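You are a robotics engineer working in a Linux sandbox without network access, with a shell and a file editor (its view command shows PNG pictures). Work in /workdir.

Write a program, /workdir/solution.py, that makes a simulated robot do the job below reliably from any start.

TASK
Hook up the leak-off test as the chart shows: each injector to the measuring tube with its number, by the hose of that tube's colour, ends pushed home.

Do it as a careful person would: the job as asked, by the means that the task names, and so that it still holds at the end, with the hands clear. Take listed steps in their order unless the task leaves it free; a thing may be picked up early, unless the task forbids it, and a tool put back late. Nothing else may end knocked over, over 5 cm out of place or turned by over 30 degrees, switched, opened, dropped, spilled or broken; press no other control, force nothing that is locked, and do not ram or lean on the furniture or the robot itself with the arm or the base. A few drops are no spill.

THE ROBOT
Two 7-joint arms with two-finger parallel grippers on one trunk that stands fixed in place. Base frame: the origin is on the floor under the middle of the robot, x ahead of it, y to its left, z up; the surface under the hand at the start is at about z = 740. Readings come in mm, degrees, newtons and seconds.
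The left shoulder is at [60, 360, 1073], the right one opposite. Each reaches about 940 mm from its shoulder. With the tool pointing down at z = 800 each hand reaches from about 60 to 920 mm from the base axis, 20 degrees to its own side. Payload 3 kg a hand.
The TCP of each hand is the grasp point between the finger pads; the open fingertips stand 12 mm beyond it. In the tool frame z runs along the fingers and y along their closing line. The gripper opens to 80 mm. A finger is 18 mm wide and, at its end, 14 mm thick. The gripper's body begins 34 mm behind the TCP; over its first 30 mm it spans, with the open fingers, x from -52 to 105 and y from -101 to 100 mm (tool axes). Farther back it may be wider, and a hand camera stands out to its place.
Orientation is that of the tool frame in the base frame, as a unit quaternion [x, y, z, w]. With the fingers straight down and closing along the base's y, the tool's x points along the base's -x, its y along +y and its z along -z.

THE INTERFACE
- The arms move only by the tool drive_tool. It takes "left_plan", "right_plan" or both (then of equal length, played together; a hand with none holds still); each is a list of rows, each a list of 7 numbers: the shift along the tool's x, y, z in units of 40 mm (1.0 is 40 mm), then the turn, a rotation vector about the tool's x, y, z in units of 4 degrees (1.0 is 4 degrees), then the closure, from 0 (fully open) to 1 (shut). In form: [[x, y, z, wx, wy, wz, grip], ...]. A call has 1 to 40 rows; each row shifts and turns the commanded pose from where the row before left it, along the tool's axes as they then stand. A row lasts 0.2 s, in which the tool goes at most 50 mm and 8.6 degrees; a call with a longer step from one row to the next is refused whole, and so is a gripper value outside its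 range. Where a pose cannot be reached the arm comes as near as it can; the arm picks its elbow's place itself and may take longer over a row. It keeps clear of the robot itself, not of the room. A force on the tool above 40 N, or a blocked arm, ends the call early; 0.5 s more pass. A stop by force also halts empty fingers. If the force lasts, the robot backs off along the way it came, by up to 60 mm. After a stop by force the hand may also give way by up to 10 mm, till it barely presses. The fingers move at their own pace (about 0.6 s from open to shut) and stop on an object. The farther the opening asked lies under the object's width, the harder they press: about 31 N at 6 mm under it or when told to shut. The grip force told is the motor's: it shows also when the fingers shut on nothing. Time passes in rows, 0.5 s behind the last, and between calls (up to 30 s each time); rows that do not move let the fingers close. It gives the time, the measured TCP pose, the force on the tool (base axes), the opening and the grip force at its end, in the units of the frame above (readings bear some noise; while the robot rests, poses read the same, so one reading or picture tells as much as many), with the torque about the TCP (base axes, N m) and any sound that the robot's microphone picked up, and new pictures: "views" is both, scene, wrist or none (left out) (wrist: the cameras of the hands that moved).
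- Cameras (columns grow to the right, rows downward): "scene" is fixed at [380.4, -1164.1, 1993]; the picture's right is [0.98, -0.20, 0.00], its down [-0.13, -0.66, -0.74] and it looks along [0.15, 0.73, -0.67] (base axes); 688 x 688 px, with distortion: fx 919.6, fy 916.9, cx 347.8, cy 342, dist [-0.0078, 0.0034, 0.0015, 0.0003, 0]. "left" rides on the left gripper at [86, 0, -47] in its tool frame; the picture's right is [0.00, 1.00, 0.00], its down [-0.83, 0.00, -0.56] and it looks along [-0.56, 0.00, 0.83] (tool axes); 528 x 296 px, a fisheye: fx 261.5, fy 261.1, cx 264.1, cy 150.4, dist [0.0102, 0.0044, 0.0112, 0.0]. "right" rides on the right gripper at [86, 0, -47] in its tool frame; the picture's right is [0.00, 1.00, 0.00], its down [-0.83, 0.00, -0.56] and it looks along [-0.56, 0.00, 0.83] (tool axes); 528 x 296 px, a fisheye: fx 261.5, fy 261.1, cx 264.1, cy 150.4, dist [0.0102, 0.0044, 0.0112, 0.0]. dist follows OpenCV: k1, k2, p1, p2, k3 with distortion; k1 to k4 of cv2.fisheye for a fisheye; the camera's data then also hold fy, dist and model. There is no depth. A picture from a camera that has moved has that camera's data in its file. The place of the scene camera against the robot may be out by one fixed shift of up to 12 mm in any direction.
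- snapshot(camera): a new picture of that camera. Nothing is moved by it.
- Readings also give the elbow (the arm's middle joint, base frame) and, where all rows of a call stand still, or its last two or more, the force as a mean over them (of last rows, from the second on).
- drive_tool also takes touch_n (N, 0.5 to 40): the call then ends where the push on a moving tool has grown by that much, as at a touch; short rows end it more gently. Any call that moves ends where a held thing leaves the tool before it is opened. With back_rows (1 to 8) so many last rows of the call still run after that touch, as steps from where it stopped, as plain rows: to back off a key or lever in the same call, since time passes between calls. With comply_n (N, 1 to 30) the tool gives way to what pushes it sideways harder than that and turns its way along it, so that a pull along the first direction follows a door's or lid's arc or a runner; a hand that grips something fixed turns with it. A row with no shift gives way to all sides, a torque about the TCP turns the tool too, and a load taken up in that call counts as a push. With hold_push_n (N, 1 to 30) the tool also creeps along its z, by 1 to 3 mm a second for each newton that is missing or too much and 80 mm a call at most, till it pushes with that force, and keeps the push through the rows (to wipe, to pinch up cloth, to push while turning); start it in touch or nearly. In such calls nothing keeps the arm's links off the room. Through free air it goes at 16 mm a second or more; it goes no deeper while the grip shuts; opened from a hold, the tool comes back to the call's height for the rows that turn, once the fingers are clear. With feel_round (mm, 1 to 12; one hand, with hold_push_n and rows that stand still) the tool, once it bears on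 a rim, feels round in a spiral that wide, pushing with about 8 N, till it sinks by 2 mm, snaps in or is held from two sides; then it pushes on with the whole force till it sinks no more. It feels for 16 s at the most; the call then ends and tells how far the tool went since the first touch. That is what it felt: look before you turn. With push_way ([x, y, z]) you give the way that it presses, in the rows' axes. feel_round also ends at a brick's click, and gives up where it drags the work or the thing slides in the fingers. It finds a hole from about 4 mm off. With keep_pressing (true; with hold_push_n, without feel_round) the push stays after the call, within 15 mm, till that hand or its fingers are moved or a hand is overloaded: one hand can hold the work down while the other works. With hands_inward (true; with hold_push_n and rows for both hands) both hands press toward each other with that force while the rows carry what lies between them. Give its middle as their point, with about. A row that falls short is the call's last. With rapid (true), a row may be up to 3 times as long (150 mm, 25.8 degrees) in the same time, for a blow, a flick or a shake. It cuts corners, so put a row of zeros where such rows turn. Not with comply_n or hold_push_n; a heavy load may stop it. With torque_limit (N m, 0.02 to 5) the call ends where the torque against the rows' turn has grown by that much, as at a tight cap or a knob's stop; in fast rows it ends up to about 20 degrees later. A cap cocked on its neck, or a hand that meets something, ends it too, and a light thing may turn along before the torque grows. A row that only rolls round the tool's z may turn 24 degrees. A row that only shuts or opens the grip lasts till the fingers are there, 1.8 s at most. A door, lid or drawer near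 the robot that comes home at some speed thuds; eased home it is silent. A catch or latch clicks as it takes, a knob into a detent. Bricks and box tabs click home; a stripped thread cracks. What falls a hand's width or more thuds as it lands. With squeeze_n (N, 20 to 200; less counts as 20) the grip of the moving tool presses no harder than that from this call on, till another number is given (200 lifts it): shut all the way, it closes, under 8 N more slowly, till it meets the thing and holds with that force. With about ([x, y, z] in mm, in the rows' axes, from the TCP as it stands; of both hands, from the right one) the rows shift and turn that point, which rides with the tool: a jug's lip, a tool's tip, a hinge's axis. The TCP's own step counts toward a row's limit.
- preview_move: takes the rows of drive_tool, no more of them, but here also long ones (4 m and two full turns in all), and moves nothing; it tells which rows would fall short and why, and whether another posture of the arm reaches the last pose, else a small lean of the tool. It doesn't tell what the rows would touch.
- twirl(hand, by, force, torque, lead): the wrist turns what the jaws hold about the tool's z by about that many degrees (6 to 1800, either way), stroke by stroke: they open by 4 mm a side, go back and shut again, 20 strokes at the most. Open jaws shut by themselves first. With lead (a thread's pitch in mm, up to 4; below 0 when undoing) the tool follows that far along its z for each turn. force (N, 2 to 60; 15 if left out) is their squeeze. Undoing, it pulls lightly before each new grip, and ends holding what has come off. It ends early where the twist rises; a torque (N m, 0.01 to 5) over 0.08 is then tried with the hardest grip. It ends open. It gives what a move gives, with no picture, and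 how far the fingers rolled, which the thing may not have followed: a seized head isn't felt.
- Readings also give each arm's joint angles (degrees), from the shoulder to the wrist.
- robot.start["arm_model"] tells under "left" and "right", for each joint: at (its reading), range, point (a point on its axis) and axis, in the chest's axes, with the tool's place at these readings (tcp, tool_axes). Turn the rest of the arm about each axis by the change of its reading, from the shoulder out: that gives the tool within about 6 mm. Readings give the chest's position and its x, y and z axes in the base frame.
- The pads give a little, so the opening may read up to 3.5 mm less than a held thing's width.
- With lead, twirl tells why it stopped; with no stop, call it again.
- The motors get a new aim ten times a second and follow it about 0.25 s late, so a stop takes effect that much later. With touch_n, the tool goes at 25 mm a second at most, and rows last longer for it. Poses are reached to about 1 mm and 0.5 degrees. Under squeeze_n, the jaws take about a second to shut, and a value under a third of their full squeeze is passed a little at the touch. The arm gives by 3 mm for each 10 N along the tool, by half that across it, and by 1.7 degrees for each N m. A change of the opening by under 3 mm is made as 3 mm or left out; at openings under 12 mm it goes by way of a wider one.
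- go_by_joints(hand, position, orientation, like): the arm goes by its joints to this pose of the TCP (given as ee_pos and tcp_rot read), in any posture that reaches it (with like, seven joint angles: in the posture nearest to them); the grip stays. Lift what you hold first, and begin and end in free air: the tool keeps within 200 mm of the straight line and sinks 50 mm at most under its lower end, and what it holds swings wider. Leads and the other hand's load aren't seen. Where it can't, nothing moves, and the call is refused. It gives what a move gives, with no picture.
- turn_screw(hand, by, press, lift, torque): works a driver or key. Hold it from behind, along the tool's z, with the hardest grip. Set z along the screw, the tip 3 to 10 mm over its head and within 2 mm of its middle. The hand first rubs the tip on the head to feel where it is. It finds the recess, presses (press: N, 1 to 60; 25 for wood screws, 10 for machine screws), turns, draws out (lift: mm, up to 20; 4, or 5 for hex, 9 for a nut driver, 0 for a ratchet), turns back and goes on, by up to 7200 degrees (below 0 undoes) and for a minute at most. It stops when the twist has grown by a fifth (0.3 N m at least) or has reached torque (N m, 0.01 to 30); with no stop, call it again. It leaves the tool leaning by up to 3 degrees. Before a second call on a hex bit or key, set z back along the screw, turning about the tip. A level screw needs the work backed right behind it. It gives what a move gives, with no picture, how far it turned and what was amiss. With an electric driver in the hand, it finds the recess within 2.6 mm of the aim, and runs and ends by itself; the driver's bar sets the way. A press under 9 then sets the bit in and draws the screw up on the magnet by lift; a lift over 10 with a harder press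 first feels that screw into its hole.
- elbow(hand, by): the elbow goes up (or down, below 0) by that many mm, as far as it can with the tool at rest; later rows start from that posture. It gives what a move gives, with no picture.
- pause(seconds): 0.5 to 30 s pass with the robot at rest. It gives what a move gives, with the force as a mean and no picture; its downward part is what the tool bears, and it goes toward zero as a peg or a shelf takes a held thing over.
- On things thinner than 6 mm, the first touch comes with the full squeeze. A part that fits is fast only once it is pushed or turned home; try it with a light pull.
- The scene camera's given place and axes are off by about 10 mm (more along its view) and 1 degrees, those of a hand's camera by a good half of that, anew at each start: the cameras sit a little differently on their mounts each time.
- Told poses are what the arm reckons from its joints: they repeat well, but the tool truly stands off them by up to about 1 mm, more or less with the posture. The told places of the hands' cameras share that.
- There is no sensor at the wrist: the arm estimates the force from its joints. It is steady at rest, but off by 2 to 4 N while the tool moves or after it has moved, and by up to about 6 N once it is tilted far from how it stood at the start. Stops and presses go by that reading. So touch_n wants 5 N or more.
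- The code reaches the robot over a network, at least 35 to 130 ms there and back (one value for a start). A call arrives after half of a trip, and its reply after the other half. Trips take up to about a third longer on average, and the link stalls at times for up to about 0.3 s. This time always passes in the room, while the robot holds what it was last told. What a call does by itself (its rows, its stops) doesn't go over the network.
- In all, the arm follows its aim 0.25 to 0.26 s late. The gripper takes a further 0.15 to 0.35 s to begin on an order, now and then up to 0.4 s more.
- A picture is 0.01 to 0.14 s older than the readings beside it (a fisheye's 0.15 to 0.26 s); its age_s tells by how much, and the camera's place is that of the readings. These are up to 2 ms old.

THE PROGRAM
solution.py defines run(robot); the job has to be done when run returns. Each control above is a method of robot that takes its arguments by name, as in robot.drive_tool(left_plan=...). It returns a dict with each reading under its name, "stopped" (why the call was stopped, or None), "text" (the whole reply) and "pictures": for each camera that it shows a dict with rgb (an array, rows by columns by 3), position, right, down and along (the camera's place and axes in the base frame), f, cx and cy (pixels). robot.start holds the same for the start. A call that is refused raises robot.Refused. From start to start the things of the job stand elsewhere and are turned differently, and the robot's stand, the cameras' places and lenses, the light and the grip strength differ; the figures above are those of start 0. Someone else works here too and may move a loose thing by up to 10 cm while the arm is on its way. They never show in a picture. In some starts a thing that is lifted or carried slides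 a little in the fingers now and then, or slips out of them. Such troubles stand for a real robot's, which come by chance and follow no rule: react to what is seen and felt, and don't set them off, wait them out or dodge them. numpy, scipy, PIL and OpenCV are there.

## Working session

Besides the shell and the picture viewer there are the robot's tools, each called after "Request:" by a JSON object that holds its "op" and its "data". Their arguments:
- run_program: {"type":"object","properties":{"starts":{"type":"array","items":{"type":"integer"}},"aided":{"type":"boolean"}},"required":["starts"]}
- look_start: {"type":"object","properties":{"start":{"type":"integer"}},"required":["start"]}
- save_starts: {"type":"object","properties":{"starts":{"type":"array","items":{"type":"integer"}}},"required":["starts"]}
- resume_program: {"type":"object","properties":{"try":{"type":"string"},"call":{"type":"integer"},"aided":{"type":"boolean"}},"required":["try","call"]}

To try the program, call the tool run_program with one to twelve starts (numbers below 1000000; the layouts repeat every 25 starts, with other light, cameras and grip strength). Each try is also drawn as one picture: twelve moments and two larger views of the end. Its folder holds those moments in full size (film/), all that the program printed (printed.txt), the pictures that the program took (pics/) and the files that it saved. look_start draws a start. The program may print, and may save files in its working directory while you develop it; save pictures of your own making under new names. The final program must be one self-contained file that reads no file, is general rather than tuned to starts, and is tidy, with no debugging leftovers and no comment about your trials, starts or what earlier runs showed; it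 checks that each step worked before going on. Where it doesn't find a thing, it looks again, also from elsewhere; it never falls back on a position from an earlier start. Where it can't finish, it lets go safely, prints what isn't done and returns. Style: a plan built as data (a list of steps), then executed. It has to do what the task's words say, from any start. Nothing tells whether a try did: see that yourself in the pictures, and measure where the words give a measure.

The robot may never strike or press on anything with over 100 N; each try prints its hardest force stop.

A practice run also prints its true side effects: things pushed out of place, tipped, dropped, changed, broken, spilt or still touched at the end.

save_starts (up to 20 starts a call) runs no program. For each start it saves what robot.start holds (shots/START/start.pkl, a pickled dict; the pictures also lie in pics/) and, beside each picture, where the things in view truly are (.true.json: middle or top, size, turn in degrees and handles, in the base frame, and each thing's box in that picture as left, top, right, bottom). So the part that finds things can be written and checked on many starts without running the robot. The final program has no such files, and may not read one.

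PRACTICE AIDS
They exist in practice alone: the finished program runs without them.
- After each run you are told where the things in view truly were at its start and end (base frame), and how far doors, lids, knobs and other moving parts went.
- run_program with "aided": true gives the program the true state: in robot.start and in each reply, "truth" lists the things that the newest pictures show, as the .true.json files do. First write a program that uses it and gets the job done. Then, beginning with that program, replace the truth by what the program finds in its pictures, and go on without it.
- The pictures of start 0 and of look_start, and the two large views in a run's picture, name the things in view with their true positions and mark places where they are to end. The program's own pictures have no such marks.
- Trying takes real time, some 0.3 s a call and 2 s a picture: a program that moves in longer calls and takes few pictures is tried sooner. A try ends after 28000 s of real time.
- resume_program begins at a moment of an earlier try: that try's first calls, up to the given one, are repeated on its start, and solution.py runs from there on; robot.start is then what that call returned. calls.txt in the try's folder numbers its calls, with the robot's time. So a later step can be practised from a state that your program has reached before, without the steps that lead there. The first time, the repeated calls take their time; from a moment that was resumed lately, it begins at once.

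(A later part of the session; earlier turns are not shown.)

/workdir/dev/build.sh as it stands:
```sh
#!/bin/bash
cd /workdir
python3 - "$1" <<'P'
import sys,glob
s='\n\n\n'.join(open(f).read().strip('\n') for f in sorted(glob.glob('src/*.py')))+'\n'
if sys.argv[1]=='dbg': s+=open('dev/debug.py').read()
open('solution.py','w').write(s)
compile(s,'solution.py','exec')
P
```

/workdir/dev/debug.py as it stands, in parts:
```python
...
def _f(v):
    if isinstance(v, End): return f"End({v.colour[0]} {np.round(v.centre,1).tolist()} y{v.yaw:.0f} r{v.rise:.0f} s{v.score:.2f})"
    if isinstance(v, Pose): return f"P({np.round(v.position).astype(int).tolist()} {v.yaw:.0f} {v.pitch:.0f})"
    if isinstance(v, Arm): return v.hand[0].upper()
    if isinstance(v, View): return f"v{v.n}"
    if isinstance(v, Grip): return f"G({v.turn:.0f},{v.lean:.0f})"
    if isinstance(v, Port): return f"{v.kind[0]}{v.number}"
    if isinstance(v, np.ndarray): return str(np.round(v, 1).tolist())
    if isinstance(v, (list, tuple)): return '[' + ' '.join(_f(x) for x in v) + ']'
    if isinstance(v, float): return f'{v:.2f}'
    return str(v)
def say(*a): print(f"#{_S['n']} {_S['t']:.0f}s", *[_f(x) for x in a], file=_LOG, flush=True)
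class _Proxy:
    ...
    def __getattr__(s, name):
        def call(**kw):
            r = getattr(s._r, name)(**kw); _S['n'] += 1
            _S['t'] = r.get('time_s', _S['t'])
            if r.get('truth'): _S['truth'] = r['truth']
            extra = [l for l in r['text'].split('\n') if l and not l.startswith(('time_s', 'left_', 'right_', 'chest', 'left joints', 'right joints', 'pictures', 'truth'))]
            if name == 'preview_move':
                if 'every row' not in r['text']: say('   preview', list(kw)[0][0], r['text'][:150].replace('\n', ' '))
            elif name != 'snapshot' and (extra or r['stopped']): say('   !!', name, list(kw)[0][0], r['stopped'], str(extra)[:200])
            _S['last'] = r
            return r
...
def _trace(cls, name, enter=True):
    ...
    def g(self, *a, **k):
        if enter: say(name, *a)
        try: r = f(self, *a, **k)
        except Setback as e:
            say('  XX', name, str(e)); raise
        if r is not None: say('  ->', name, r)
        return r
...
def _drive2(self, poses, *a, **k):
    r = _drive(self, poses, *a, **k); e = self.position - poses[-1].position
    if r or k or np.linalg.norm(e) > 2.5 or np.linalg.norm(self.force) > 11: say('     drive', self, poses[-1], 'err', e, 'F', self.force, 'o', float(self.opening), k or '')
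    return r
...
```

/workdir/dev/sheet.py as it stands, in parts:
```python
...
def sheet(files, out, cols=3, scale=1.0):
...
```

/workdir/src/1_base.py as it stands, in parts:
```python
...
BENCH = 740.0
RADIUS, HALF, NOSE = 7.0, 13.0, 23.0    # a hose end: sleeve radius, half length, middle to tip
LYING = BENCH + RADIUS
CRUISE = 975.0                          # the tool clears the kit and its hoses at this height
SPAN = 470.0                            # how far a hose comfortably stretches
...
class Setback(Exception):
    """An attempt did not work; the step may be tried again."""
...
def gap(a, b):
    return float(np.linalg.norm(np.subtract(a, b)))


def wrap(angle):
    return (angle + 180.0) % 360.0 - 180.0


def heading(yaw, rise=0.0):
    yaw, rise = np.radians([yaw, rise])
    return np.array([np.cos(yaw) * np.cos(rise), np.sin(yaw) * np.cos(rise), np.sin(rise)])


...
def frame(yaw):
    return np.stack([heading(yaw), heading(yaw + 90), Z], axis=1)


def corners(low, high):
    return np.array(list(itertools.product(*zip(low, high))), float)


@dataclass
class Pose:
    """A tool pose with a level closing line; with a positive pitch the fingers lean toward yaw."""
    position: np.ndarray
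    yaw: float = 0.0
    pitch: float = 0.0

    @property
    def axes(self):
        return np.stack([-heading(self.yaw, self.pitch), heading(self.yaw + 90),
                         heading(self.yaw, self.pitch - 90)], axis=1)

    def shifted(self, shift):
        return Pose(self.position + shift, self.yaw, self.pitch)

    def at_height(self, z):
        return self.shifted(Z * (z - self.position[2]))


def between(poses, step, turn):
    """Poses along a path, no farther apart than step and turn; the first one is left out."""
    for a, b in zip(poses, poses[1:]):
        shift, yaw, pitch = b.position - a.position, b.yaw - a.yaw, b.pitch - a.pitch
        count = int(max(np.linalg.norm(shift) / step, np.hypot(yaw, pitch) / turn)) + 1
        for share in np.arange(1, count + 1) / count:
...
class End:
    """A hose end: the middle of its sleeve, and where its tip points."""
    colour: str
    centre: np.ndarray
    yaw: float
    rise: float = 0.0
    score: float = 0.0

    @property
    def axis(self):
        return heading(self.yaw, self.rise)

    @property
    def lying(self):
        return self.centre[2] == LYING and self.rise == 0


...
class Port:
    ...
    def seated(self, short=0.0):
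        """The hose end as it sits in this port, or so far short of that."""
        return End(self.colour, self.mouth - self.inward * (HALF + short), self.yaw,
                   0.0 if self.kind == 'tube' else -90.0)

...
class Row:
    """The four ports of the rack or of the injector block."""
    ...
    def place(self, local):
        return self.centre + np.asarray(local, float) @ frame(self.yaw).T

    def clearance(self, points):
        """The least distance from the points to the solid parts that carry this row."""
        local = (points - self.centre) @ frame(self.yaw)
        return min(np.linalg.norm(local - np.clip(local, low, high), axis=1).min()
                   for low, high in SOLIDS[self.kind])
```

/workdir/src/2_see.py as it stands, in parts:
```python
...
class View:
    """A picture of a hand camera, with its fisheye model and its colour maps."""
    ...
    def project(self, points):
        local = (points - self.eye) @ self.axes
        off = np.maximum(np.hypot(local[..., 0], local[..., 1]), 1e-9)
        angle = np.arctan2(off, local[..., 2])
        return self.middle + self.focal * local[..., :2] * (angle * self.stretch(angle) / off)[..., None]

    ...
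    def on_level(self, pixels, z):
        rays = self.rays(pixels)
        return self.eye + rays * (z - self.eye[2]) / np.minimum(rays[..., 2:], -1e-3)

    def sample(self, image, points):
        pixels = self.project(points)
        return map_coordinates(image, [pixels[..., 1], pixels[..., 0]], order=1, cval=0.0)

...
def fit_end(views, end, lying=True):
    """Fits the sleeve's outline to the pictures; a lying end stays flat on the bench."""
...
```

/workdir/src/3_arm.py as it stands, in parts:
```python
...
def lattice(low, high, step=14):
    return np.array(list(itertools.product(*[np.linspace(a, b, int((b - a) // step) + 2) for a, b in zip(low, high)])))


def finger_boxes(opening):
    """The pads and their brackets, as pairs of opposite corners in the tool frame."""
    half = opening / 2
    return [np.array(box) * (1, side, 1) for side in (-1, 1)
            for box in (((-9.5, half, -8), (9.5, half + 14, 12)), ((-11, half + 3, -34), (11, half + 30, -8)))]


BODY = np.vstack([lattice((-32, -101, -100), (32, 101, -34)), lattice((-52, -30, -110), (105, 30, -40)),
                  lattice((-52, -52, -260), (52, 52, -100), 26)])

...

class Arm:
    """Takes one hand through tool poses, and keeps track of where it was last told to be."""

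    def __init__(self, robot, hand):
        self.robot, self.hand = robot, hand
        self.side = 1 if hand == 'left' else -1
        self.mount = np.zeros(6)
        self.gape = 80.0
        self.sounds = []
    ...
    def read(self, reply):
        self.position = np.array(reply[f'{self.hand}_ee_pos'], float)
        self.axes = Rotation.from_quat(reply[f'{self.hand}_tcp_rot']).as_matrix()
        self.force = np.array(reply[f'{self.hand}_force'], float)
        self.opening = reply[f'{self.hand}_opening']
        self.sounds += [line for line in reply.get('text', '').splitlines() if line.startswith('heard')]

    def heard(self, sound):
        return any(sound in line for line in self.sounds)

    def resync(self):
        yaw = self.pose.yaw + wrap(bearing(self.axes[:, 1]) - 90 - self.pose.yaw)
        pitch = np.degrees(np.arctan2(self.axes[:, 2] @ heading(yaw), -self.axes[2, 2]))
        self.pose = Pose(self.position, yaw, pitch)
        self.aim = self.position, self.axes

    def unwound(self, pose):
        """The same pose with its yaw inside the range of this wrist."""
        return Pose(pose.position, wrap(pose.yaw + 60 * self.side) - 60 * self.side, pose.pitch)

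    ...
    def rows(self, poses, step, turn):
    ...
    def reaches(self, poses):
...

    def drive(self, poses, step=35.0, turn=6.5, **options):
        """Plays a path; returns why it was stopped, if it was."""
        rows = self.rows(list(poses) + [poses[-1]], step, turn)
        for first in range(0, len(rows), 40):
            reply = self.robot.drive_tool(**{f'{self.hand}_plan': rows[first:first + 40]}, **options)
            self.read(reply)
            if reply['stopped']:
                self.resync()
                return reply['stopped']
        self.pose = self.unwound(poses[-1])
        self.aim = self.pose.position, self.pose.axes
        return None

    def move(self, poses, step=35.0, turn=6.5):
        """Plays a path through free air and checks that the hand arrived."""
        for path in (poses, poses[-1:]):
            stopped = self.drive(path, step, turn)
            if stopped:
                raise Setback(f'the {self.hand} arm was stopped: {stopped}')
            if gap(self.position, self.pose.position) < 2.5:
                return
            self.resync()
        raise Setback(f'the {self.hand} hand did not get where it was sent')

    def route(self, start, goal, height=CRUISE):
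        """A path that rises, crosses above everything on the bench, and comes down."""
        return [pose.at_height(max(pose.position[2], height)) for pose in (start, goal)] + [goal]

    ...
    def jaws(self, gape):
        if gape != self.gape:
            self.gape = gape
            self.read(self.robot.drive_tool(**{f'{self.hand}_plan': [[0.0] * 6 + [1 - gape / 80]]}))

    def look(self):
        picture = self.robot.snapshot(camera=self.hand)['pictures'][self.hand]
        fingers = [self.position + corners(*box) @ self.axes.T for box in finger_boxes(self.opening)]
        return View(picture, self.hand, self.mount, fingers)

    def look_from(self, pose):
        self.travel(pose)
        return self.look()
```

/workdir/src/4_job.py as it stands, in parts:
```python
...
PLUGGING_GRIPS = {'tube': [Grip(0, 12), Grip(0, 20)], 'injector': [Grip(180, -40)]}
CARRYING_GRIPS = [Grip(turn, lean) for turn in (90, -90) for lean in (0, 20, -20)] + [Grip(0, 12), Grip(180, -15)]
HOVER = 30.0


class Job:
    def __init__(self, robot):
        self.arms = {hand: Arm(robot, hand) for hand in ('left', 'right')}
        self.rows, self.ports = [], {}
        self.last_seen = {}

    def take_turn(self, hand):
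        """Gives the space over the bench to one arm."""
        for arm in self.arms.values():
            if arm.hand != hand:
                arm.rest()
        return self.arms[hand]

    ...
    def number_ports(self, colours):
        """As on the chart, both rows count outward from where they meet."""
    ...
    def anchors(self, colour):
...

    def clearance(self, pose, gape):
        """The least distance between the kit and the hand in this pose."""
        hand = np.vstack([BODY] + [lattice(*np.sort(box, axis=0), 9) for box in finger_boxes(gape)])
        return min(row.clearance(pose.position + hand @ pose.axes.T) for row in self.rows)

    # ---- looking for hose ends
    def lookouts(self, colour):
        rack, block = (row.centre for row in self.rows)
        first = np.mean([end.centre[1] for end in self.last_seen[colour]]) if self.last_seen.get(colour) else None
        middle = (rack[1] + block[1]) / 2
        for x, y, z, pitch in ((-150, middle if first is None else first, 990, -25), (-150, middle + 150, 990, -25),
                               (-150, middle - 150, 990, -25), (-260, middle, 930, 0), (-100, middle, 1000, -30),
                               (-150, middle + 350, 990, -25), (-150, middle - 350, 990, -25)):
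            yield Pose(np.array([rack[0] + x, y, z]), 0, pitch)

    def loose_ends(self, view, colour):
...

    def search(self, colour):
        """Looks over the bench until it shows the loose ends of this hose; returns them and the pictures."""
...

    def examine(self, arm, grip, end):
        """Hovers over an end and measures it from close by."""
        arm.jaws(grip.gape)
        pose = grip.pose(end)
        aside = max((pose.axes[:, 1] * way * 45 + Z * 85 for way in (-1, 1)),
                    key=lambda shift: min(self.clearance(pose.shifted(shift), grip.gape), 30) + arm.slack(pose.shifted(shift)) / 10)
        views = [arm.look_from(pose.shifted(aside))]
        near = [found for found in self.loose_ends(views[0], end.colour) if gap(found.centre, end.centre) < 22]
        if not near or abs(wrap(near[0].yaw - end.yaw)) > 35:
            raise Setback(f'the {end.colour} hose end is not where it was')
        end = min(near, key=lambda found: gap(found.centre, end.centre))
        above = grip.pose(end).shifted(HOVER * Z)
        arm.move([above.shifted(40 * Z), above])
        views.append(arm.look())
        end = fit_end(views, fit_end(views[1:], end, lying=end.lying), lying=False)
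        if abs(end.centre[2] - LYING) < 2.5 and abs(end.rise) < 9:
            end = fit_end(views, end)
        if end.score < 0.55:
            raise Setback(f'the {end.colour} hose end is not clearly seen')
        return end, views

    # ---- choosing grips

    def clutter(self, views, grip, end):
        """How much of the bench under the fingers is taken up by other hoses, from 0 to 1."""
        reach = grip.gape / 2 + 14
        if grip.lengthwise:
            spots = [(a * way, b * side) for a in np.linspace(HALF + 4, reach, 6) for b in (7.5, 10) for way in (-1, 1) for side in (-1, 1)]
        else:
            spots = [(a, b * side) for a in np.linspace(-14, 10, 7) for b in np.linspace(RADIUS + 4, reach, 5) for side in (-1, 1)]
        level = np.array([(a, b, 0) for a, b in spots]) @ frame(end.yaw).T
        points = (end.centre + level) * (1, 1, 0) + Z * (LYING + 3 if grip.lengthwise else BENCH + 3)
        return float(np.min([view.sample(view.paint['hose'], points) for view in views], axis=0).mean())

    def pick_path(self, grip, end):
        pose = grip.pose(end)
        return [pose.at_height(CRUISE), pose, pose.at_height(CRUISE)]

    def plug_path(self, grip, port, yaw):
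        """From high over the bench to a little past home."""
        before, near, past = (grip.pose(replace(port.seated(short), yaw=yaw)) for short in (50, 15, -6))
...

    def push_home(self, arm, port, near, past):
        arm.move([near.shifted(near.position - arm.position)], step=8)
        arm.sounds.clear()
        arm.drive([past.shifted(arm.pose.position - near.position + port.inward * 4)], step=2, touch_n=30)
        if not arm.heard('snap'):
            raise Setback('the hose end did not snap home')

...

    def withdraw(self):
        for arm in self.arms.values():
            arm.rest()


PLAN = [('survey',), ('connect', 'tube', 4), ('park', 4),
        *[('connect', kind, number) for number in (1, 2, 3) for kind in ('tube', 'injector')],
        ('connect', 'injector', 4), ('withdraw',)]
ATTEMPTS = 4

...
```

View /workdir/v/a.png

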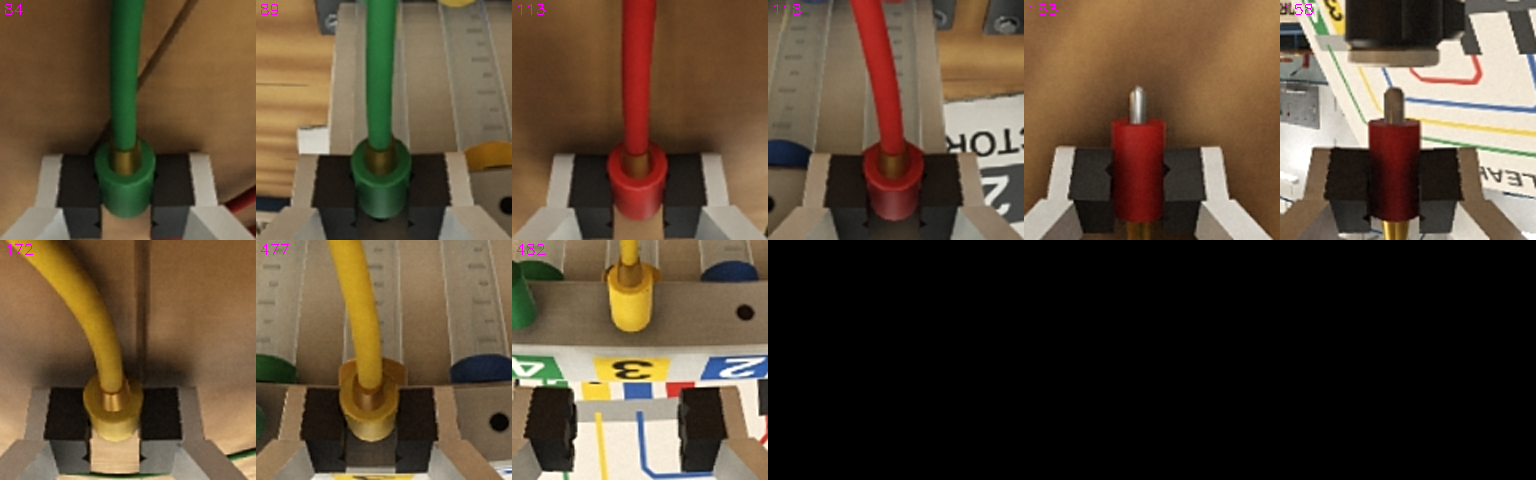

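```bash
cd /workdir && python3 - <<'E'
p='/workdir/src/1_base.py'; s=open(p).read()
s=s.replace('''LYING = BENCH + RADIUS
''','''HOSE_RADIUS = 2.5
LYING = BENCH + RADIUS
''')
s=s.replace('''    """A hose end: the middle of its sleeve, and where its tip points."""''','''    """A hose end: the middle of its sleeve, and where its tip points.

    With the hose's radius it stands for a piece of the hose itself.
    """''')
s=s.replace('''    score: float = 0.0

''','''    score: float = 0.0
    radius: float = RADIUS

''')
s=s.replace("return self.centre[2] == LYING and self.rise == 0","return self.centre[2] == BENCH + self.radius and self.rise == 0")
open(p,'w').write(s)

p='/workdir/src/2_see.py'; s=open(p).read()
s=s.rstrip('\n')+'''


def follow_hose(view, end, step=8.0):
    """Pieces of the hose behind an end, taken to lie on the bench, as far as the picture shows it."""
    point = view.on_level(view.project(end.centre - end.axis * NOSE), BENCH + HOSE_RADIUS)
    yaw, turns, pieces = end.yaw + 180, np.arange(-48, 49, 3), []
    while len(pieces) < 30:
        rays = np.array([heading(yaw + turn) for turn in turns])
        fan = point + np.linspace(4, 18, 6)[:, None, None] * rays
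        own, others = (view.sample(view.paint[name], fan) for name in (end.colour, 'hose'))
        scores = np.convolve(np.maximum(own, 0.5 * others).mean(axis=0), np.ones(5) / 5, 'same') - (turns / 130) ** 2
        best = scores.argmax()
        if scores[best] < 0.3:
            break
        point, yaw = point + step * rays[best], yaw + turns[best]
        pieces.append(End(end.colour, point * (1, 1, 0) + Z * (BENCH + HOSE_RADIUS), wrap(yaw + 180),
                          score=own[:, best].mean(), radius=HOSE_RADIUS))
    return pieces


def fit_piece(views, piece):
    """Finds a piece of hose near where it is expected, in pictures from both sides of it."""
    side = heading(piece.yaw + 90)
    shifts = np.array([side * aside + Z * up for aside in np.arange(-16, 17) for up in np.arange(0, 45, 1.5)])
    found = []
    for turn, rise in itertools.product(range(-24, 25, 8), (-24, -12, 0, 12)):
        line = piece.centre + shifts[:, None] + np.outer(np.linspace(-10, 10, 5), heading(piece.yaw + turn, rise))
        band = lambda view, aside: view.sample(view.paint[piece.colour], line + side * aside).mean(axis=1)
        scores = np.min([band(view, -1.2) + band(view, 1.2) - band(view, -4.5) - band(view, 4.5) for view in views], axis=0) / 2
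        best = (scores - np.linalg.norm(shifts, axis=1) / 150).argmax()
        found.append(replace(piece, centre=piece.centre + shifts[best], yaw=piece.yaw + turn, score=scores[best]))
    return max(found, key=lambda fitted: fitted.score - gap(fitted.centre, piece.centre) / 150)
'''
open(p,'w').write(s)

p='/workdir/src/3_arm.py'; s=open(p).read()
a=s.index('@dataclass\nclass Grip'); b=s.index('class Arm:')
s=s[:a]+'''@dataclass
class Grip:
    """A way to hold a hose end across: the tool's yaw against the tip's, and its pitch over a lying end.

    With a skew the fingers come down askew, and turn the end into line as they shut.
    """
    turn: float
    lean: float
    skew: float = 0.0

    def gape(self, end):
        cos, sin = heading(abs(self.skew))[:2]
        return round((2 * end.radius + 18 * sin) / cos + 13)

    def pose(self, end):
        cos, sin = heading(abs(self.lean))[:2]
        above, behind = 12 * cos + 9 * sin + 1.3 - end.radius, 12 * sin + 9 * cos - 9.5
        if end.radius == HOSE_RADIUS:
            above = max(above - 1.0 - (end.centre[2] - BENCH - HOSE_RADIUS), 4.0)
        return Pose(end.centre + heading(end.yaw, end.rise + 90) * above - end.axis * behind,
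                    end.yaw + self.turn + self.skew, self.lean + end.rise * heading(self.turn)[0])


'''+s[b:]
s=s.replace("step=35.0, turn=6.5","step=46.0, turn=8.0")
s=s.replace('''            if gap(self.position, self.pose.position) < 2.5:
''','''            if gap(self.position, self.pose.position) < 3.0:
''')
open(p,'w').write(s)

p='/workdir/src/4_job.py'; s=open(p).read()
s=s.replace('''CARRYING_GRIPS = [Grip(turn, lean) for turn in (90, -90) for lean in (0, 20, -20)] + [Grip(0, 12), Grip(180, -15)]
HOVER = 30.0
''','''CARRYING_GRIPS = [Grip(turn, 0, skew) for turn in (0, 180) for skew in (0, 20, -20, 40, -40)]
''')
s=s.replace('''        self.last_seen = {}
''','''        self.last_seen = {}
        self.tried = []
''')
s=s.replace('''    def clearance(self, pose, gape):
        """The least distance between the kit and the hand in this pose."""
        hand = np.vstack([BODY] + [lattice(*np.sort(box, axis=0), 9) for box in finger_boxes(gape)])
        return min(row.clearance(pose.position + hand @ pose.axes.T) for row in self.rows)
''','''    def clearance(self, pose):
        """The least distance between the kit and the hand in this pose."""
        return min(row.clearance(pose.position + HAND @ pose.axes.T) for row in self.rows)

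    def intrusion(self, pose):
        """How far the hand in this pose reaches in among the hoses that are hooked up."""
        numbers = [number for (kind, number), port in self.ports.items() if kind == 'injector' and port.done]
        if not numbers:
            return 0.0
        tube, injector = (self.ports[kind, max(numbers)].mouth for kind in ('tube', 'injector'))
        x, y, z = (pose.position + HAND @ pose.axes.T).T
        depths = np.min([x - tube[0] + 130, y - tube[1] + 20, injector[1] + 10 - y, 950 - z], axis=0)
        return max(depths.max(), 0.0)
''')
a=s.index('    def examine('); b=s.index('    def push_home(')
s=s[:a]+'''    def examine(self, arm, grip, end):
        """Measures an end, or a piece of hose, in two pictures from close above it."""
        arm.jaws(grip.gape(end))
        yaw = grip.pose(end).yaw
        poses = [Pose(end.centre + heading(yaw) * 15 + heading(end.yaw + 90) * aside + 85 * Z, yaw, -15) for aside in (-30, 30)]
        poses.sort(key=lambda pose: -pose.position[0])
        for i, pose in enumerate(poses):
            while self.clearance(poses[i]) < 15 or self.intrusion(poses[i]) > max(self.intrusion(grip.pose(end)), 25):
                poses[i] = poses[i].shifted(10 * Z)
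        views = [arm.look_from(poses[0])]
        arm.move(arm.route(*poses, 0))
        views.append(arm.look())
        if end.radius == HOSE_RADIUS:
            end = fit_piece(views, end)
        else:
            near = [found for view in views for found in self.loose_ends(view, end.colour)
                    if gap(found.centre, end.centre) < 20 and abs(wrap(found.yaw - end.yaw)) < 30]
            if not near:
                raise Setback(f'the {end.colour} hose end is not where it was')
            end = max((fit_end(views, found, lying=False) for found in near[:3]), key=lambda fitted: fitted.score)
            if abs(end.centre[2] - LYING) < 3 and abs(end.rise) < 9:
                end = fit_end(views, end)
        if end.score < 0.5:
            raise Setback(f'the {end.colour} hose is not clearly seen')
        return end, views

    # ---- choosing grips

    def clutter(self, views, grip, end):
        """How much of the bench under the fingers is taken up by hoses, from 0 to 1."""
        half = grip.gape(end) / 2
        spots = np.array([(along, across * side, 0) for along in np.linspace(-11, 11, 7)
                          for across in np.linspace(half - 2, half + 15, 6) for side in (-1, 1)])
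        points = end.centre - Z * (end.radius - 3) + spots @ frame(end.yaw + grip.skew).T
        return float(np.min([view.sample(view.paint['hose'], points) for view in views], axis=0).mean())

    def retries(self, end):
        return sum(gap(end.centre, spot) < 14 for spot in self.tried)

    def plug_path(self, grip, port, yaw):
        """From high over the bench to a little past home."""
        before, near, past = (grip.pose(replace(port.seated(short), yaw=yaw)) for short in (50, 14, -9))
        return [before.at_height(CRUISE), before, near, past]

    def plugging_ways(self, port, end):
        """The arms, grips and yaws by which an end might go straight into a port, the best first."""
        if port.kind == 'tube':
            ways = [('right', 0), ('left', 0)]
        else:
            ways = [('left', 180 + yaw) for yaw in (-35, -20, -50, -5)]
        for (hand, yaw), grip in itertools.product(ways, PLUGGING_GRIPS[port.kind]):
            arm, pose = self.arms[hand], grip.pose(end)
            path = [pose.at_height(CRUISE), pose, pose.at_height(CRUISE)] + self.plug_path(grip, port, port.yaw + yaw)
            if min(arm.slack(pose) for pose in path) > 0 and self.clearance(pose) > 5 and self.intrusion(pose) < 70:
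                yield arm, grip, port.yaw + yaw, path

    def holds(self, end, views):
        """The places and grips by which an end might be carried, each with its cost."""
        pieces = max((follow_hose(view, end) for view in views), key=len)
        for handle in [end] + [piece for piece in pieces[2::2] if piece.score > 0.6]:
            for grip in CARRYING_GRIPS:
                pose = grip.pose(handle)
                room = self.clearance(pose)
                if room > 6:
                    yield (600 * self.clutter(views, grip, handle) + 0.35 * gap(handle.centre, end.centre)
                           + 15 * (handle is not end) + 0.5 * abs(grip.skew) + 0.6 * self.intrusion(pose)
                           - 0.5 * min(room, 25) + 60 * self.retries(handle)), handle, grip

    def free_places(self, port, end, views):
        """Places on the bench from where an end could go straight into the port, each with its cost."""
        rack = self.rows[0].centre
        ring = lambda radius: np.array([heading(yaw) * radius for yaw in range(0, 360, 20)])
        disc, margin = np.vstack([ring(radius) for radius in (8, 16, 24, 32, 42)]), ring(55)
        seen = lambda name, points: np.max([view.sample(view.paint[name], points) for view in views], axis=0)
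        places = []
        for x, y in itertools.product(np.arange(-250, -100, 20), np.arange(-260, 420, 20)):
            centre = np.array([rack[0] + x, rack[1] + y, LYING])
            floor, shift = centre - RADIUS * Z, centre - end.centre
            bare = np.maximum(seen('wood', floor + disc), 0.8 * seen(end.colour, floor + disc)).mean()
            level = np.maximum(seen('wood', floor + margin), seen('hose', floor + margin)).mean()
            if bare < 0.7 or any(gap(centre, anchor.mouth) > SPAN for anchor in self.anchors(end.colour)):
                continue
            for turn in (0, 25, -25, 50, -50, 90, -90, 135, -135, 180):
                goal = End(end.colour, centre, wrap(end.yaw + turn))
                places.append((1000 * (1 - bare) + 400 * (1 - level) + 0.4 * np.linalg.norm(shift) + 0.9 * abs(turn)
                               + 0.3 * max(0, -shift @ goal.axis) + 80 * self.retries(goal), goal))
        for cost, goal in sorted(places, key=lambda place: place[0]):
            if any(min(arm.slack(pose) for pose in path[:2]) > 25 and self.clearance(path[1]) > 30 and self.intrusion(path[1]) < 45
                   for arm, _, _, path in self.plugging_ways(port, goal)):
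                yield cost, goal

    def carrying_ways(self, port, ends, views):
        """The ways to lay one of these ends on a free place, the best first."""
        ways = []
        for end in ends:
            holds = sorted(self.holds(end, views), key=lambda hold: hold[0])[:40]
            places = list(itertools.islice(self.free_places(port, end, views), 12))
            for (hold_cost, handle, grip), (place_cost, goal), arm in itertools.product(holds, places, self.arms.values()):
                turn = wrap(goal.yaw - end.yaw)
                offset = frame(turn) @ (handle.centre - end.centre) * (1, 1, 0)
                laid = replace(handle, centre=goal.centre + offset + Z * (handle.radius - RADIUS), yaw=handle.yaw + turn, rise=0.0)
                path = [arm.unwound(grip.pose(handle)), arm.unwound(replace(grip, skew=0).pose(laid))]
                slack = min(arm.slack(pose) for pose in path)
                if slack > 10 and abs(path[1].yaw - path[0].yaw) < 200:
                    ways.append((hold_cost + place_cost - min(slack, 60) / 4 + abs(path[0].yaw) / 20, arm, grip, handle, path, goal))
        return [way[1:] for way in sorted(ways, key=lambda way: way[0])]

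    # ---- handling hose ends

    def pick(self, arm, grip, end):
        self.tried.append(end.centre)
        pose = grip.pose(end)
        arm.move([pose.at_height(max(arm.position[2], pose.position[2] + 60)), pose.shifted(20 * Z)], step=30)
        if arm.drive([pose], step=5, touch_n=15) and arm.position[2] > pose.position[2] + 2.5:
            self.let_go(arm, grip.gape(end))
            raise Setback(f'the fingers met something beside the {end.colour} hose')
        arm.jaws(0.0)
        if not holding(arm, end):
            width = arm.opening
            self.let_go(arm, grip.gape(end))
            raise Setback(f'the grip on the {end.colour} hose reads {width:.0f} mm')

    def let_go(self, arm, gape):
        arm.jaws(gape)
        arm.move([arm.pose.shifted(30 * Z), self.backed_off(arm.pose, 90)], step=25)

    def backed_off(self, pose, rise):
        """Above a pose, and drawn back from among the hoses that are hooked up."""
        return pose.shifted(rise * Z - min(self.intrusion(pose), 60) * X)

    def carry(self, arm, end, poses):
        arm.move(poses, step=30, turn=6)
        if not holding(arm, end):
            raise Setback(f'the {end.colour} hose slipped out of the fingers')

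    def relocate(self, port, ends, views):
        """Lays one of these ends on a free part of the bench."""
        for arm, grip, handle, (first, last), goal in self.carrying_ways(port, ends, views)[:60]:
            if self.clearance(last) > 8 and self.take_turn(arm.hand).reaches([first.at_height(CRUISE), first, last]):
                try:
                    found, _ = self.examine(arm, grip, handle)
                except Setback:
                    self.tried.append(handle.centre)
                    raise
                self.pick(arm, grip, found)
                lift = 35 + 0.3 * gap(last.position, goal.centre)
                self.carry(arm, found, arm.route(arm.pose, last.shifted(10 * Z), arm.pose.position[2] + lift))
                arm.drive([last], step=4, touch_n=12)
                self.let_go(arm, replace(grip, skew=0).gape(found))
                self.last_seen[goal.colour] = [goal]
                return goal
        raise Setback(f'there is no way to move the {port.colour} hose')

'''+s[b:]
a=s.index('    def push_home('); b=s.index('    def withdraw(')
s=s[:a]+'''    def push_home(self, arm, near, past):
        correction = near.position - arm.position
        arm.move([near.shifted(correction)], step=8)
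        arm.sounds.clear()
        arm.drive([past.shifted(correction)], step=2, touch_n=30)
        if not arm.heard('snap'):
            raise Setback('the hose end did not snap home')

    def plug(self, port, arm, grip, yaw, end):
        self.pick(arm, grip, end)
        arm.look()
        high, before, near, past = self.plug_path(grip, port, yaw)
        lifted = self.backed_off(arm.pose, 70)
        self.carry(arm, end, [arm.pose.shifted(25 * Z), lifted, lifted.at_height(930)])
        self.carry(arm, end, [high.at_height(930 if port.kind == 'tube' else CRUISE), before])
        self.carry(arm, end, [near])
        arm.look()
        try:
            self.push_home(arm, near, past)
        except Setback:
            arm.resync()
            arm.move([before], step=10)
            self.carry(arm, end, arm.route(before, grip.pose(end).shifted(10 * Z)))
            arm.drive([grip.pose(end)], step=4, touch_n=12)
            self.let_go(arm, grip.gape(end))
            raise
        arm.drive([Pose(arm.position, arm.pose.yaw, arm.pose.pitch).shifted(port.inward)], step=4)
        arm.jaws(grip.gape(end))
        arm.move([arm.pose.shifted(-45 * arm.axes[:, 2])], step=15)
        arm.look()
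        port.done = True

    def connect(self, kind, number):
        port = self.ports[kind, number]
        for _ in range(3):
            ends, views = self.search(port.colour)
            ends.sort(key=lambda end: -end.centre[0])
            for end, (arm, grip, yaw, path) in [(end, way) for end in ends for way in self.plugging_ways(port, end)]:
                if end.lying and self.clutter(views, grip, end) < 0.04 and self.take_turn(arm.hand).reaches(path):
                    found, close = self.examine(arm, grip, end)
                    if found.lying and self.clutter(close, grip, found) < 0.04:
                        return self.plug(port, arm, grip, yaw, found)
                    break
            self.relocate(port, ends, views)
        raise Setback('the hose end does not come to lie clear')

'''+s[b:]
s=s.replace('''class Job:''','''def holding(arm, end):
    return 2 * end.radius - 3.8 < arm.opening < 2 * end.radius + 1.2


class Job:''')
s=s.replace('''PLAN = [('survey',), ('connect', 'tube', 4), ('park', 4),
        *[('connect', kind, number) for number in (1, 2, 3) for kind in ('tube', 'injector')],
        ('connect', 'injector', 4), ('withdraw',)]
ATTEMPTS = 4''','''PLAN = [('survey',), *[('connect', kind, number) for number in (1, 2, 3, 4) for kind in ('tube', 'injector')],
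        ('withdraw',)]
ATTEMPTS = 2''')
open(p,'w').write(s)
p='/workdir/src/3_arm.py'; s=open(p).read()
s=s.replace('''BODY = np.vstack([lattice((-32, -101, -100), (32, 101, -34)), lattice((-52, -30, -110), (105, 30, -40)),
                  lattice((-52, -52, -260), (52, 52, -100), 26)])''','''HAND = np.vstack([lattice((-32, -101, -100), (32, 101, -34)), lattice((-52, -30, -110), (105, 30, -40)),
                  lattice((-52, -52, -260), (52, 52, -100), 26),
                  *[lattice(*np.sort(box, axis=0), 9) for box in finger_boxes(34)]])''')
open(p,'w').write(s)
p='/workdir/dev/debug.py'; s=open(p).read()
s=s.replace("'pictures', 'truth'))]","'pictures', 'truth', 'stops so far'))]")
s=s.replace("""f"End({v.colour[0]} {np""","""f"{'End' if v.radius > 3 else 'Pc'}({v.colour[0]} {np""")
s=s.replace("""f"G({v.turn:.0f},{v.lean:.0f})\"""","""f"G({v.turn:.0f},{v.lean:.0f},{v.skew:.0f})\"""")
s=s.replace("r['stopped'], str(extra)[:200]","(r['stopped'] or '')[26:75], str(extra)[:120]")
s=s.replace("if r or k or np.linalg.norm(e) > 2.5","if r or k.get('touch_n', 0) > 20 or np.linalg.norm(e) > 3")
s=s.replace("if enter: say(name, *a)","if enter: say(name, *(a[:1] if name == 'relocate' else a))")
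open(p,'w').write(s)
E
dev/build.sh dbg
cat > dev/load.py <<'E'
import sys,pickle,json,time; sys.path.insert(0,'/workdir/dev')
from sheet import sheet
import glob
exec('\n\n'.join(open(f).read() for f in sorted(glob.glob('/workdir/src/*.py'))))
import re
def load(run):
    V={}
    for d in pickle.load(open(f'{run}/views.pkl','rb')):
        V[d['n']]=d
    def get(n):
        d=V[n]; pic=dict(d['pic'],rgb=cv2.imread(f'{run}/v{n:03d}.png')[:,:,::-1].copy())
        v=View(pic,d['hand'],d['mount'],[d['position']+corners(*b)@d['axes'].T for b in finger_boxes(d['opening'])]); v.d=d; v.n=n
        return v
    get.V=V
    line=[l for l in open(f'{run}/log.txt') if ' kit ' in l][-1]
    x=[float(a) for a in re.findall(r'-?\d+\.\d+',line)]
    class R: start=pickle.load(open('/workdir/shots/0/start.pkl','rb'))
    job=Job(R); job.rows=[Row('tube',np.array(x[:3]),x[3]),Row('injector',np.array(x[4:7]),x[7])]; job.number_ports(['green','yellow','blue','red'])
    return get,job
E
cat > dev/t9.py <<'E'
exec(open('/workdir/dev/load.py').read())
get,job=load('runs/009_start0'); ims=[]
for n,col,key,done in ((34,'green',('tube',4),0),(97,'green',('injector',4),0),(166,'blue',('tube',2),1),(254,'blue',('injector',2),1),(484,'yellow',('injector',3),1),(126,'red',('injector',1),0)):
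    v=get(n); im=v.rgb[:,:,::-1].copy(); job.ports['injector',1].done=bool(done)
    ends=[e for e in job.loose_ends(v,col) if e.score>0.7 and e.centre[2]<800]
    t=time.time(); W=job.carrying_ways(job.ports[key],ends,[v])
    for e in ends:
        for p in follow_hose(v,e): cv2.circle(im,tuple(v.project(p.centre).astype(int)),1,(255,255,255),-1)
    print(n,len(W),round(time.time()-t,1))
    for arm,grip,h,path,goal in W[:1]:
        print('  ',arm.hand,grip,h.centre.round(),h.radius,goal.centre.round(),round(goal.yaw))
        cv2.circle(im,tuple(v.project(h.centre).astype(int)),5,(255,0,255),1)
        a,b=v.project(np.array([goal.centre,goal.centre+goal.axis*30])).astype(int); cv2.arrowedLine(im,tuple(a),tuple(b),(255,0,255),1)
    ims.append(im)
sheet(ims,'v/a.png',3,1)
for a,b,c in ((39,41,(660,-170,742.5)),):
    V=[get(a),get(b)]
    e=job.loose_ends(get(34),'green')
    for p in follow_hose(get(34),e[0])[2:12:3]:
        t=time.time(); f=fit_piece(V,p); print(p.centre.round(1),round(p.yaw),f.centre.round(1),round(f.yaw),round(f.score,2),round(time.time()-t,2))
E
python3 dev/t9.py
```

```text
34 476 0.4
   right Grip(turn=180, lean=0, skew=20) [637. -99. 747.] 7.0 [594. -90. 747.] 110
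97 408 0.3
   right Grip(turn=0, lean=0, skew=0) [ 627. -179.  742.] 2.5 [614. -50. 747.] 67
166 480 0.4
   left Grip(turn=0, lean=0, skew=20) [632. 312. 742.] 2.5 [514. 170. 747.] -98
254 900 0.7
   left Grip(turn=0, lean=0, skew=0) [528.   6. 747.] 7.0 [514. -50. 747.] -84
484 924 0.3
   left Grip(turn=0, lean=0, skew=0) [623. -16. 742.] 2.5 [614.  90. 747.] 28
126 864 0.3
   right Grip(turn=0, lean=0, skew=-40) [574.  26. 747.] 7.0 [514.  30. 747.] 119
[ 652.7 -145.2  742.5] 104 [ 649.8 -145.9  747. ] 120 0.66 0.1
[ 656.5 -168.9  742.5] 95 [ 655.5 -168.9  744. ] 71 0.73 0.09
[ 658.7 -192.7  742.5] 98 [ 657.7 -192.9  744. ] 98 0.78 0.12
[ 663.3 -216.3  742.5] 101 [ 662.3 -216.5  744. ] 101 0.86 0.09
```

View /workdir/v/a.png

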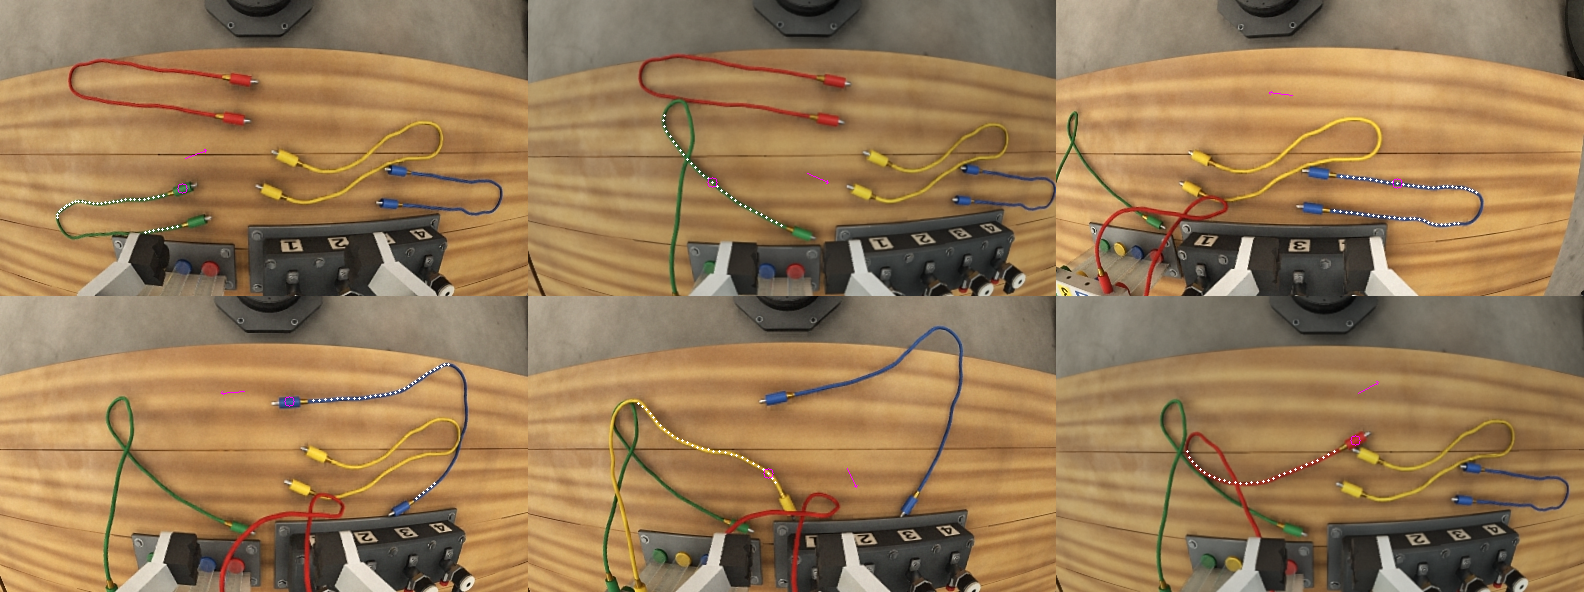

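```bash
cd /workdir && sed -i 's/((-150, middle if first is None else first, 990, -25), (-150, middle + 150, 990, -25),/((-135, middle if first is None else first, 990, -25), (-135, middle + 150, 990, -25),/; s/(-150, middle - 150, 990, -25), (-260/(-135, middle - 150, 990, -25), (-260/' src/4_job.py && dev/build.sh dbg
```

```text
(no output)
```

Request:
{"op": "run_program", "data": {"starts": [0,3,9,13], "aided": true}}

```text
start 0: the program ran to its end; ended at 1122 s after 652 calls; force stops 0; side effects: none; picture: runs/010_start0/film.png
truly, at the start (base frame, mm): red hose middle [492.0, -168.0, 743.0]; red hose end middle [493.0, -17.0, 747.0], turned 10.0 degrees; red hose end middle [543.0, -26.0, 747.0], turned 162.0 degrees; blue hose middle [663.0, 346.0, 743.0]; blue hose end middle [614.0, 203.0, 747.0], turned 8.0 degrees; blue hose end middle [663.0, 195.0, 747.0], turned 107.0 degrees; yellow hose middle [600.0, 170.0, 743.0]; yellow hose end middle [594.0, 43.0, 747.0], turned 18.0 degrees; yellow hose end middle [639.0, 22.0, 747.0], turned 151.0 degrees; green hose middle [692.0, -234.0, 743.0]; green hose end middle [637.0, -97.0, 747.0], turned -167.0 degrees; green hose end middle [684.0, -81.0, 747.0], turned 24.0 degrees
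truly, at the end (base frame, mm): red hose middle [668.0, 16.0, 830.0]; red hose end middle [750.0, 47.0, 878.0], turned -3.0 degrees; red hose end middle [731.0, -67.0, 875.0], turned 45.0 degrees; blue hose middle [493.0, 168.0, 742.0]; blue hose end middle [530.0, -25.0, 747.0], turned -176.0 degrees; blue hose end middle [668.0, 214.0, 747.0], turned -102.0 degrees; yellow hose middle [724.0, 219.0, 832.0]; yellow hose end middle [749.0, 178.0, 878.0], turned 159.0 degrees; yellow hose end middle [619.0, 92.0, 750.0], turned -105.0 degrees; green hose middle [502.0, -45.0, 743.0]; green hose end middle [576.0, 129.0, 747.0], turned -31.0 degrees; green hose end middle [672.0, -123.0, 747.0], turned -89.0 degrees
connect tube 2 - the hose end does not come to lie clear
connect tube 2 - the hose end does not come to lie clear
connect injector 2 - the grip on the blue hose reads 26 mm
connect injector 2 - the hose end does not come to lie clear
connect tube 3 - the right hand did not get where it was sent
connect tube 3 - the right hand did not get where it was sent
connect injector 3 - the hose end did not snap home
connect tube 4 - the hose end does not come to lie clear
connect tube 4 - the hose end does not come to lie clear
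connect injector 4 - the hose end does not come to lie clear
connect injector 4 - the hose end does not come to lie clear
Not done: blue hose to tube 2
Not done: yellow hose to tube 3
Not done: green hose to tube 4
Not done: blue hose to injector 2
Not done: green hose to injector 4
calls 652 pics 161 sim 1122.3 real 1372

start 3: the program ran to its end; ended at 812 s after 459 calls; force stops 2, the hardest at 54 N; side effects: none; picture: runs/010_start3/film.png
truly, at the start (base frame, mm): red hose middle [550.0, -240.0, 743.0]; red hose end middle [561.0, -89.0, 747.0], turned 6.0 degrees; red hose end middle [610.0, -101.0, 747.0], turned 158.0 degrees; blue hose middle [713.0, 69.0, 743.0]; blue hose end middle [681.0, -70.0, 747.0], turned 148.0 degrees; blue hose end middle [729.0, -86.0, 747.0], turned 142.0 degrees; yellow hose middle [502.0, 200.0, 733.0]; yellow hose end middle [554.0, 58.0, 747.0], turned -146.0 degrees; yellow hose end middle [597.0, 85.0, 747.0], turned -148.0 degrees; green hose middle [656.0, -329.0, 743.0]; green hose end middle [678.0, -180.0, 747.0], turned 152.0 degrees; green hose end middle [725.0, -195.0, 747.0], turned -10.0 degrees
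truly, at the end (base frame, mm): red hose middle [692.0, -95.0, 825.0]; red hose end middle [799.0, -53.0, 879.0], turned -6.0 degrees; red hose end middle [780.0, -167.0, 874.0], turned -24.0 degrees; blue hose middle [560.0, -114.0, 744.0]; blue hose end middle [675.0, -158.0, 748.0], turned 16.0 degrees; blue hose end middle [706.0, -156.0, 747.0], turned 57.0 degrees; yellow hose middle [617.0, -119.0, 781.0]; yellow hose end middle [445.0, -74.0, 647.0], turned 100.0 degrees; yellow hose end middle [780.0, -250.0, 875.0], turned -94.0 degrees; green hose middle [704.0, -10.0, 847.0]; green hose end middle [800.0, 143.0, 880.0], turned -53.0 degrees; green hose end middle [710.0, -220.0, 753.0], turned 53.0 degrees
connect injector 1 - the hose end did not snap home
connect tube 2 - the right arm was stopped: stopped in row 7 (right hand): the force on the tool passed its limit at 54 N (the readings are from after the stop); the commanded pose is now the measured one
connect tube 2 - the hose end does not come to lie clear
connect injector 2 - the fingers met something beside the blue hose
connect injector 2 - the hose end did not snap home
connect injector 3 - there is no way to move the yellow hose
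connect injector 3 - the right hand did not get where it was sent
connect tube 4 - the hose end does not come to lie clear
connect tube 4 - the hose end does not come to lie clear
Not done: blue hose to tube 2
Not done: green hose to tube 4
Not done: blue hose to injector 2
Not done: yellow hose to injector 3
calls 459 pics 120 sim 811.6 real 1087

start 9: the program ran to its end; ended at 817 s after 527 calls; force stops 0; side effects: lo hose yellow a on the floor; lo hose yellow b on the floor; picture: runs/010_start9/film.png
truly, at the start (base frame, mm): red hose middle [526.0, -57.0, 744.0]; red hose end middle [507.0, 95.0, 747.0], turned 0.0 degrees; red hose end middle [556.0, 88.0, 747.0], turned -4.0 degrees; blue hose middle [625.0, 406.0, 743.0]; blue hose end middle [584.0, 261.0, 747.0], turned 161.0 degrees; blue hose end middle [633.0, 255.0, 747.0], turned 92.0 degrees; yellow hose middle [459.0, 315.0, 736.0]; yellow hose end middle [487.0, 166.0, 747.0], turned -157.0 degrees; yellow hose end middle [534.0, 185.0, 747.0], turned -157.0 degrees; green hose middle [594.0, -98.0, 744.0]; green hose end middle [615.0, 49.0, 747.0], turned 161.0 degrees; green hose end middle [665.0, 38.0, 747.0], turned 148.0 degrees
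truly, at the end (base frame, mm): red hose middle [655.0, 101.0, 828.0]; red hose end middle [750.0, 147.0, 878.0], turned -33.0 degrees; red hose end middle [730.0, 33.0, 874.0], turned 67.0 degrees; blue hose middle [447.0, 226.0, 730.0]; blue hose end middle [509.0, 49.0, 747.0], turned -141.0 degrees; blue hose end middle [617.0, 309.0, 747.0], turned -76.0 degrees; yellow hose middle [550.0, 293.0, 3.0]; yellow hose end middle [411.0, 389.0, 7.0], turned 53.0 degrees; yellow hose end middle [400.0, 218.0, 7.0], turned 87.0 degrees; green hose middle [449.0, 204.0, 736.0]; green hose end middle [531.0, 371.0, 747.0], turned -53.0 degrees; green hose end middle [603.0, 71.0, 747.0], turned -130.0 degrees
connect tube 1 - the hose end did not snap home
connect tube 2 - the hose end does not come to lie clear
connect tube 2 - the right hand did not get where it was sent
connect injector 2 - the hose end does not come to lie clear
connect injector 2 - the hose end does not come to lie clear
connect tube 3 - no loose end of the yellow hose can be seen
connect tube 3 - no loose end of the yellow hose can be seen
connect injector 3 - no loose end of the yellow hose can be seen
connect injector 3 - no loose end of the yellow hose can be seen
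connect tube 4 - the green hose is not clearly seen
connect tube 4 - the green hose is not clearly seen
connect injector 4 - the hose end does not come to lie clear
connect injector 4 - the hose end does not come to lie clear
Not done: blue hose to tube 2
Not done: yellow hose to tube 3
Not done: green hose to tube 4
Not done: blue hose to injector 2
Not done: yellow hose to injector 3
Not done: green hose to injector 4
calls 527 pics 154 sim 817.0 real 1073

start 13: the program ran to its end; ended at 919 s after 532 calls; force stops 1, the hardest at 49 N; side effects: lo hose red a on the floor; lo hose red b on the floor; lo hose green a on the floor; lo hose green b on the floor; picture: runs/010_start13/film.png
truly, at the start (base frame, mm): red hose middle [635.0, -132.0, 744.0]; red hose end middle [672.0, -26.0, 747.0], turned 57.0 degrees; red hose end middle [721.0, -15.0, 747.0], turned -174.0 degrees; blue hose middle [715.0, 300.0, 746.0]; blue hose end middle [678.0, 164.0, 747.0], turned 30.0 degrees; blue hose end middle [725.0, 147.0, 747.0], turned 155.0 degrees; yellow hose middle [655.0, 264.0, 743.0]; yellow hose end middle [559.0, 147.0, 747.0], turned 107.0 degrees; yellow hose end middle [602.0, 122.0, 747.0], turned 144.0 degrees; green hose middle [504.0, -221.0, 738.0]; green hose end middle [556.0, -79.0, 747.0], turned -31.0 degrees; green hose end middle [601.0, -107.0, 747.0], turned -28.0 degrees
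truly, at the end (base frame, mm): red hose middle [253.0, -484.0, 5.0]; red hose end middle [320.0, -572.0, 8.0], turned 76.0 degrees; red hose end middle [373.0, -483.0, 7.0], turned 143.0 degrees; blue hose middle [656.0, -39.0, 744.0]; blue hose end middle [661.0, -239.0, 747.0], turned -156.0 degrees; blue hose end middle [520.0, -58.0, 747.0], turned 160.0 degrees; yellow hose middle [653.0, 243.0, 743.0]; yellow hose end middle [587.0, 108.0, 747.0], turned 4.0 degrees; yellow hose end middle [603.0, 105.0, 747.0], turned 136.0 degrees; green hose middle [342.0, -71.0, 3.0]; green hose end middle [501.0, -115.0, 7.0], turned 56.0 degrees; green hose end middle [442.0, -162.0, 7.0], turned -65.0 degrees
connect tube 1 - the hose end did not snap home
connect injector 1 - the grip on the red hose reads 0 mm
connect injector 1 - the right arm was stopped: stopped in row 9 (right hand): the force on the tool passed its limit at 49 N (the readings are from after the stop); the commanded pose is now the measured one
connect tube 2 - the hose end does not come to lie clear
connect tube 2 - the hose end does not come to lie clear
connect injector 2 - the hose end does not come to lie clear
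connect injector 2 - the left hand did not get where it was sent
connect tube 3 - the yellow hose end is not where it was
connect tube 3 - the yellow hose end is not where it was
connect injector 3 - the yellow hose end is not where it was
connect injector 3 - the yellow hose end is not where it was
connect tube 4 - the hose end did not snap home
connect tube 4 - the grip on the green hose reads 18 mm
connect injector 4 - the hose end does not come to lie clear
connect injector 4 - no loose end of the green hose can be seen
Not done: blue hose to tube 2
Not done: yellow hose to tube 3
Not done: green hose to tube 4
Not done: red hose to injector 1
Not done: blue hose to injector 2
Not done: yellow hose to injector 3
Not done: green hose to injector 4
calls 532 pics 139 sim 918.5 real 1139
```

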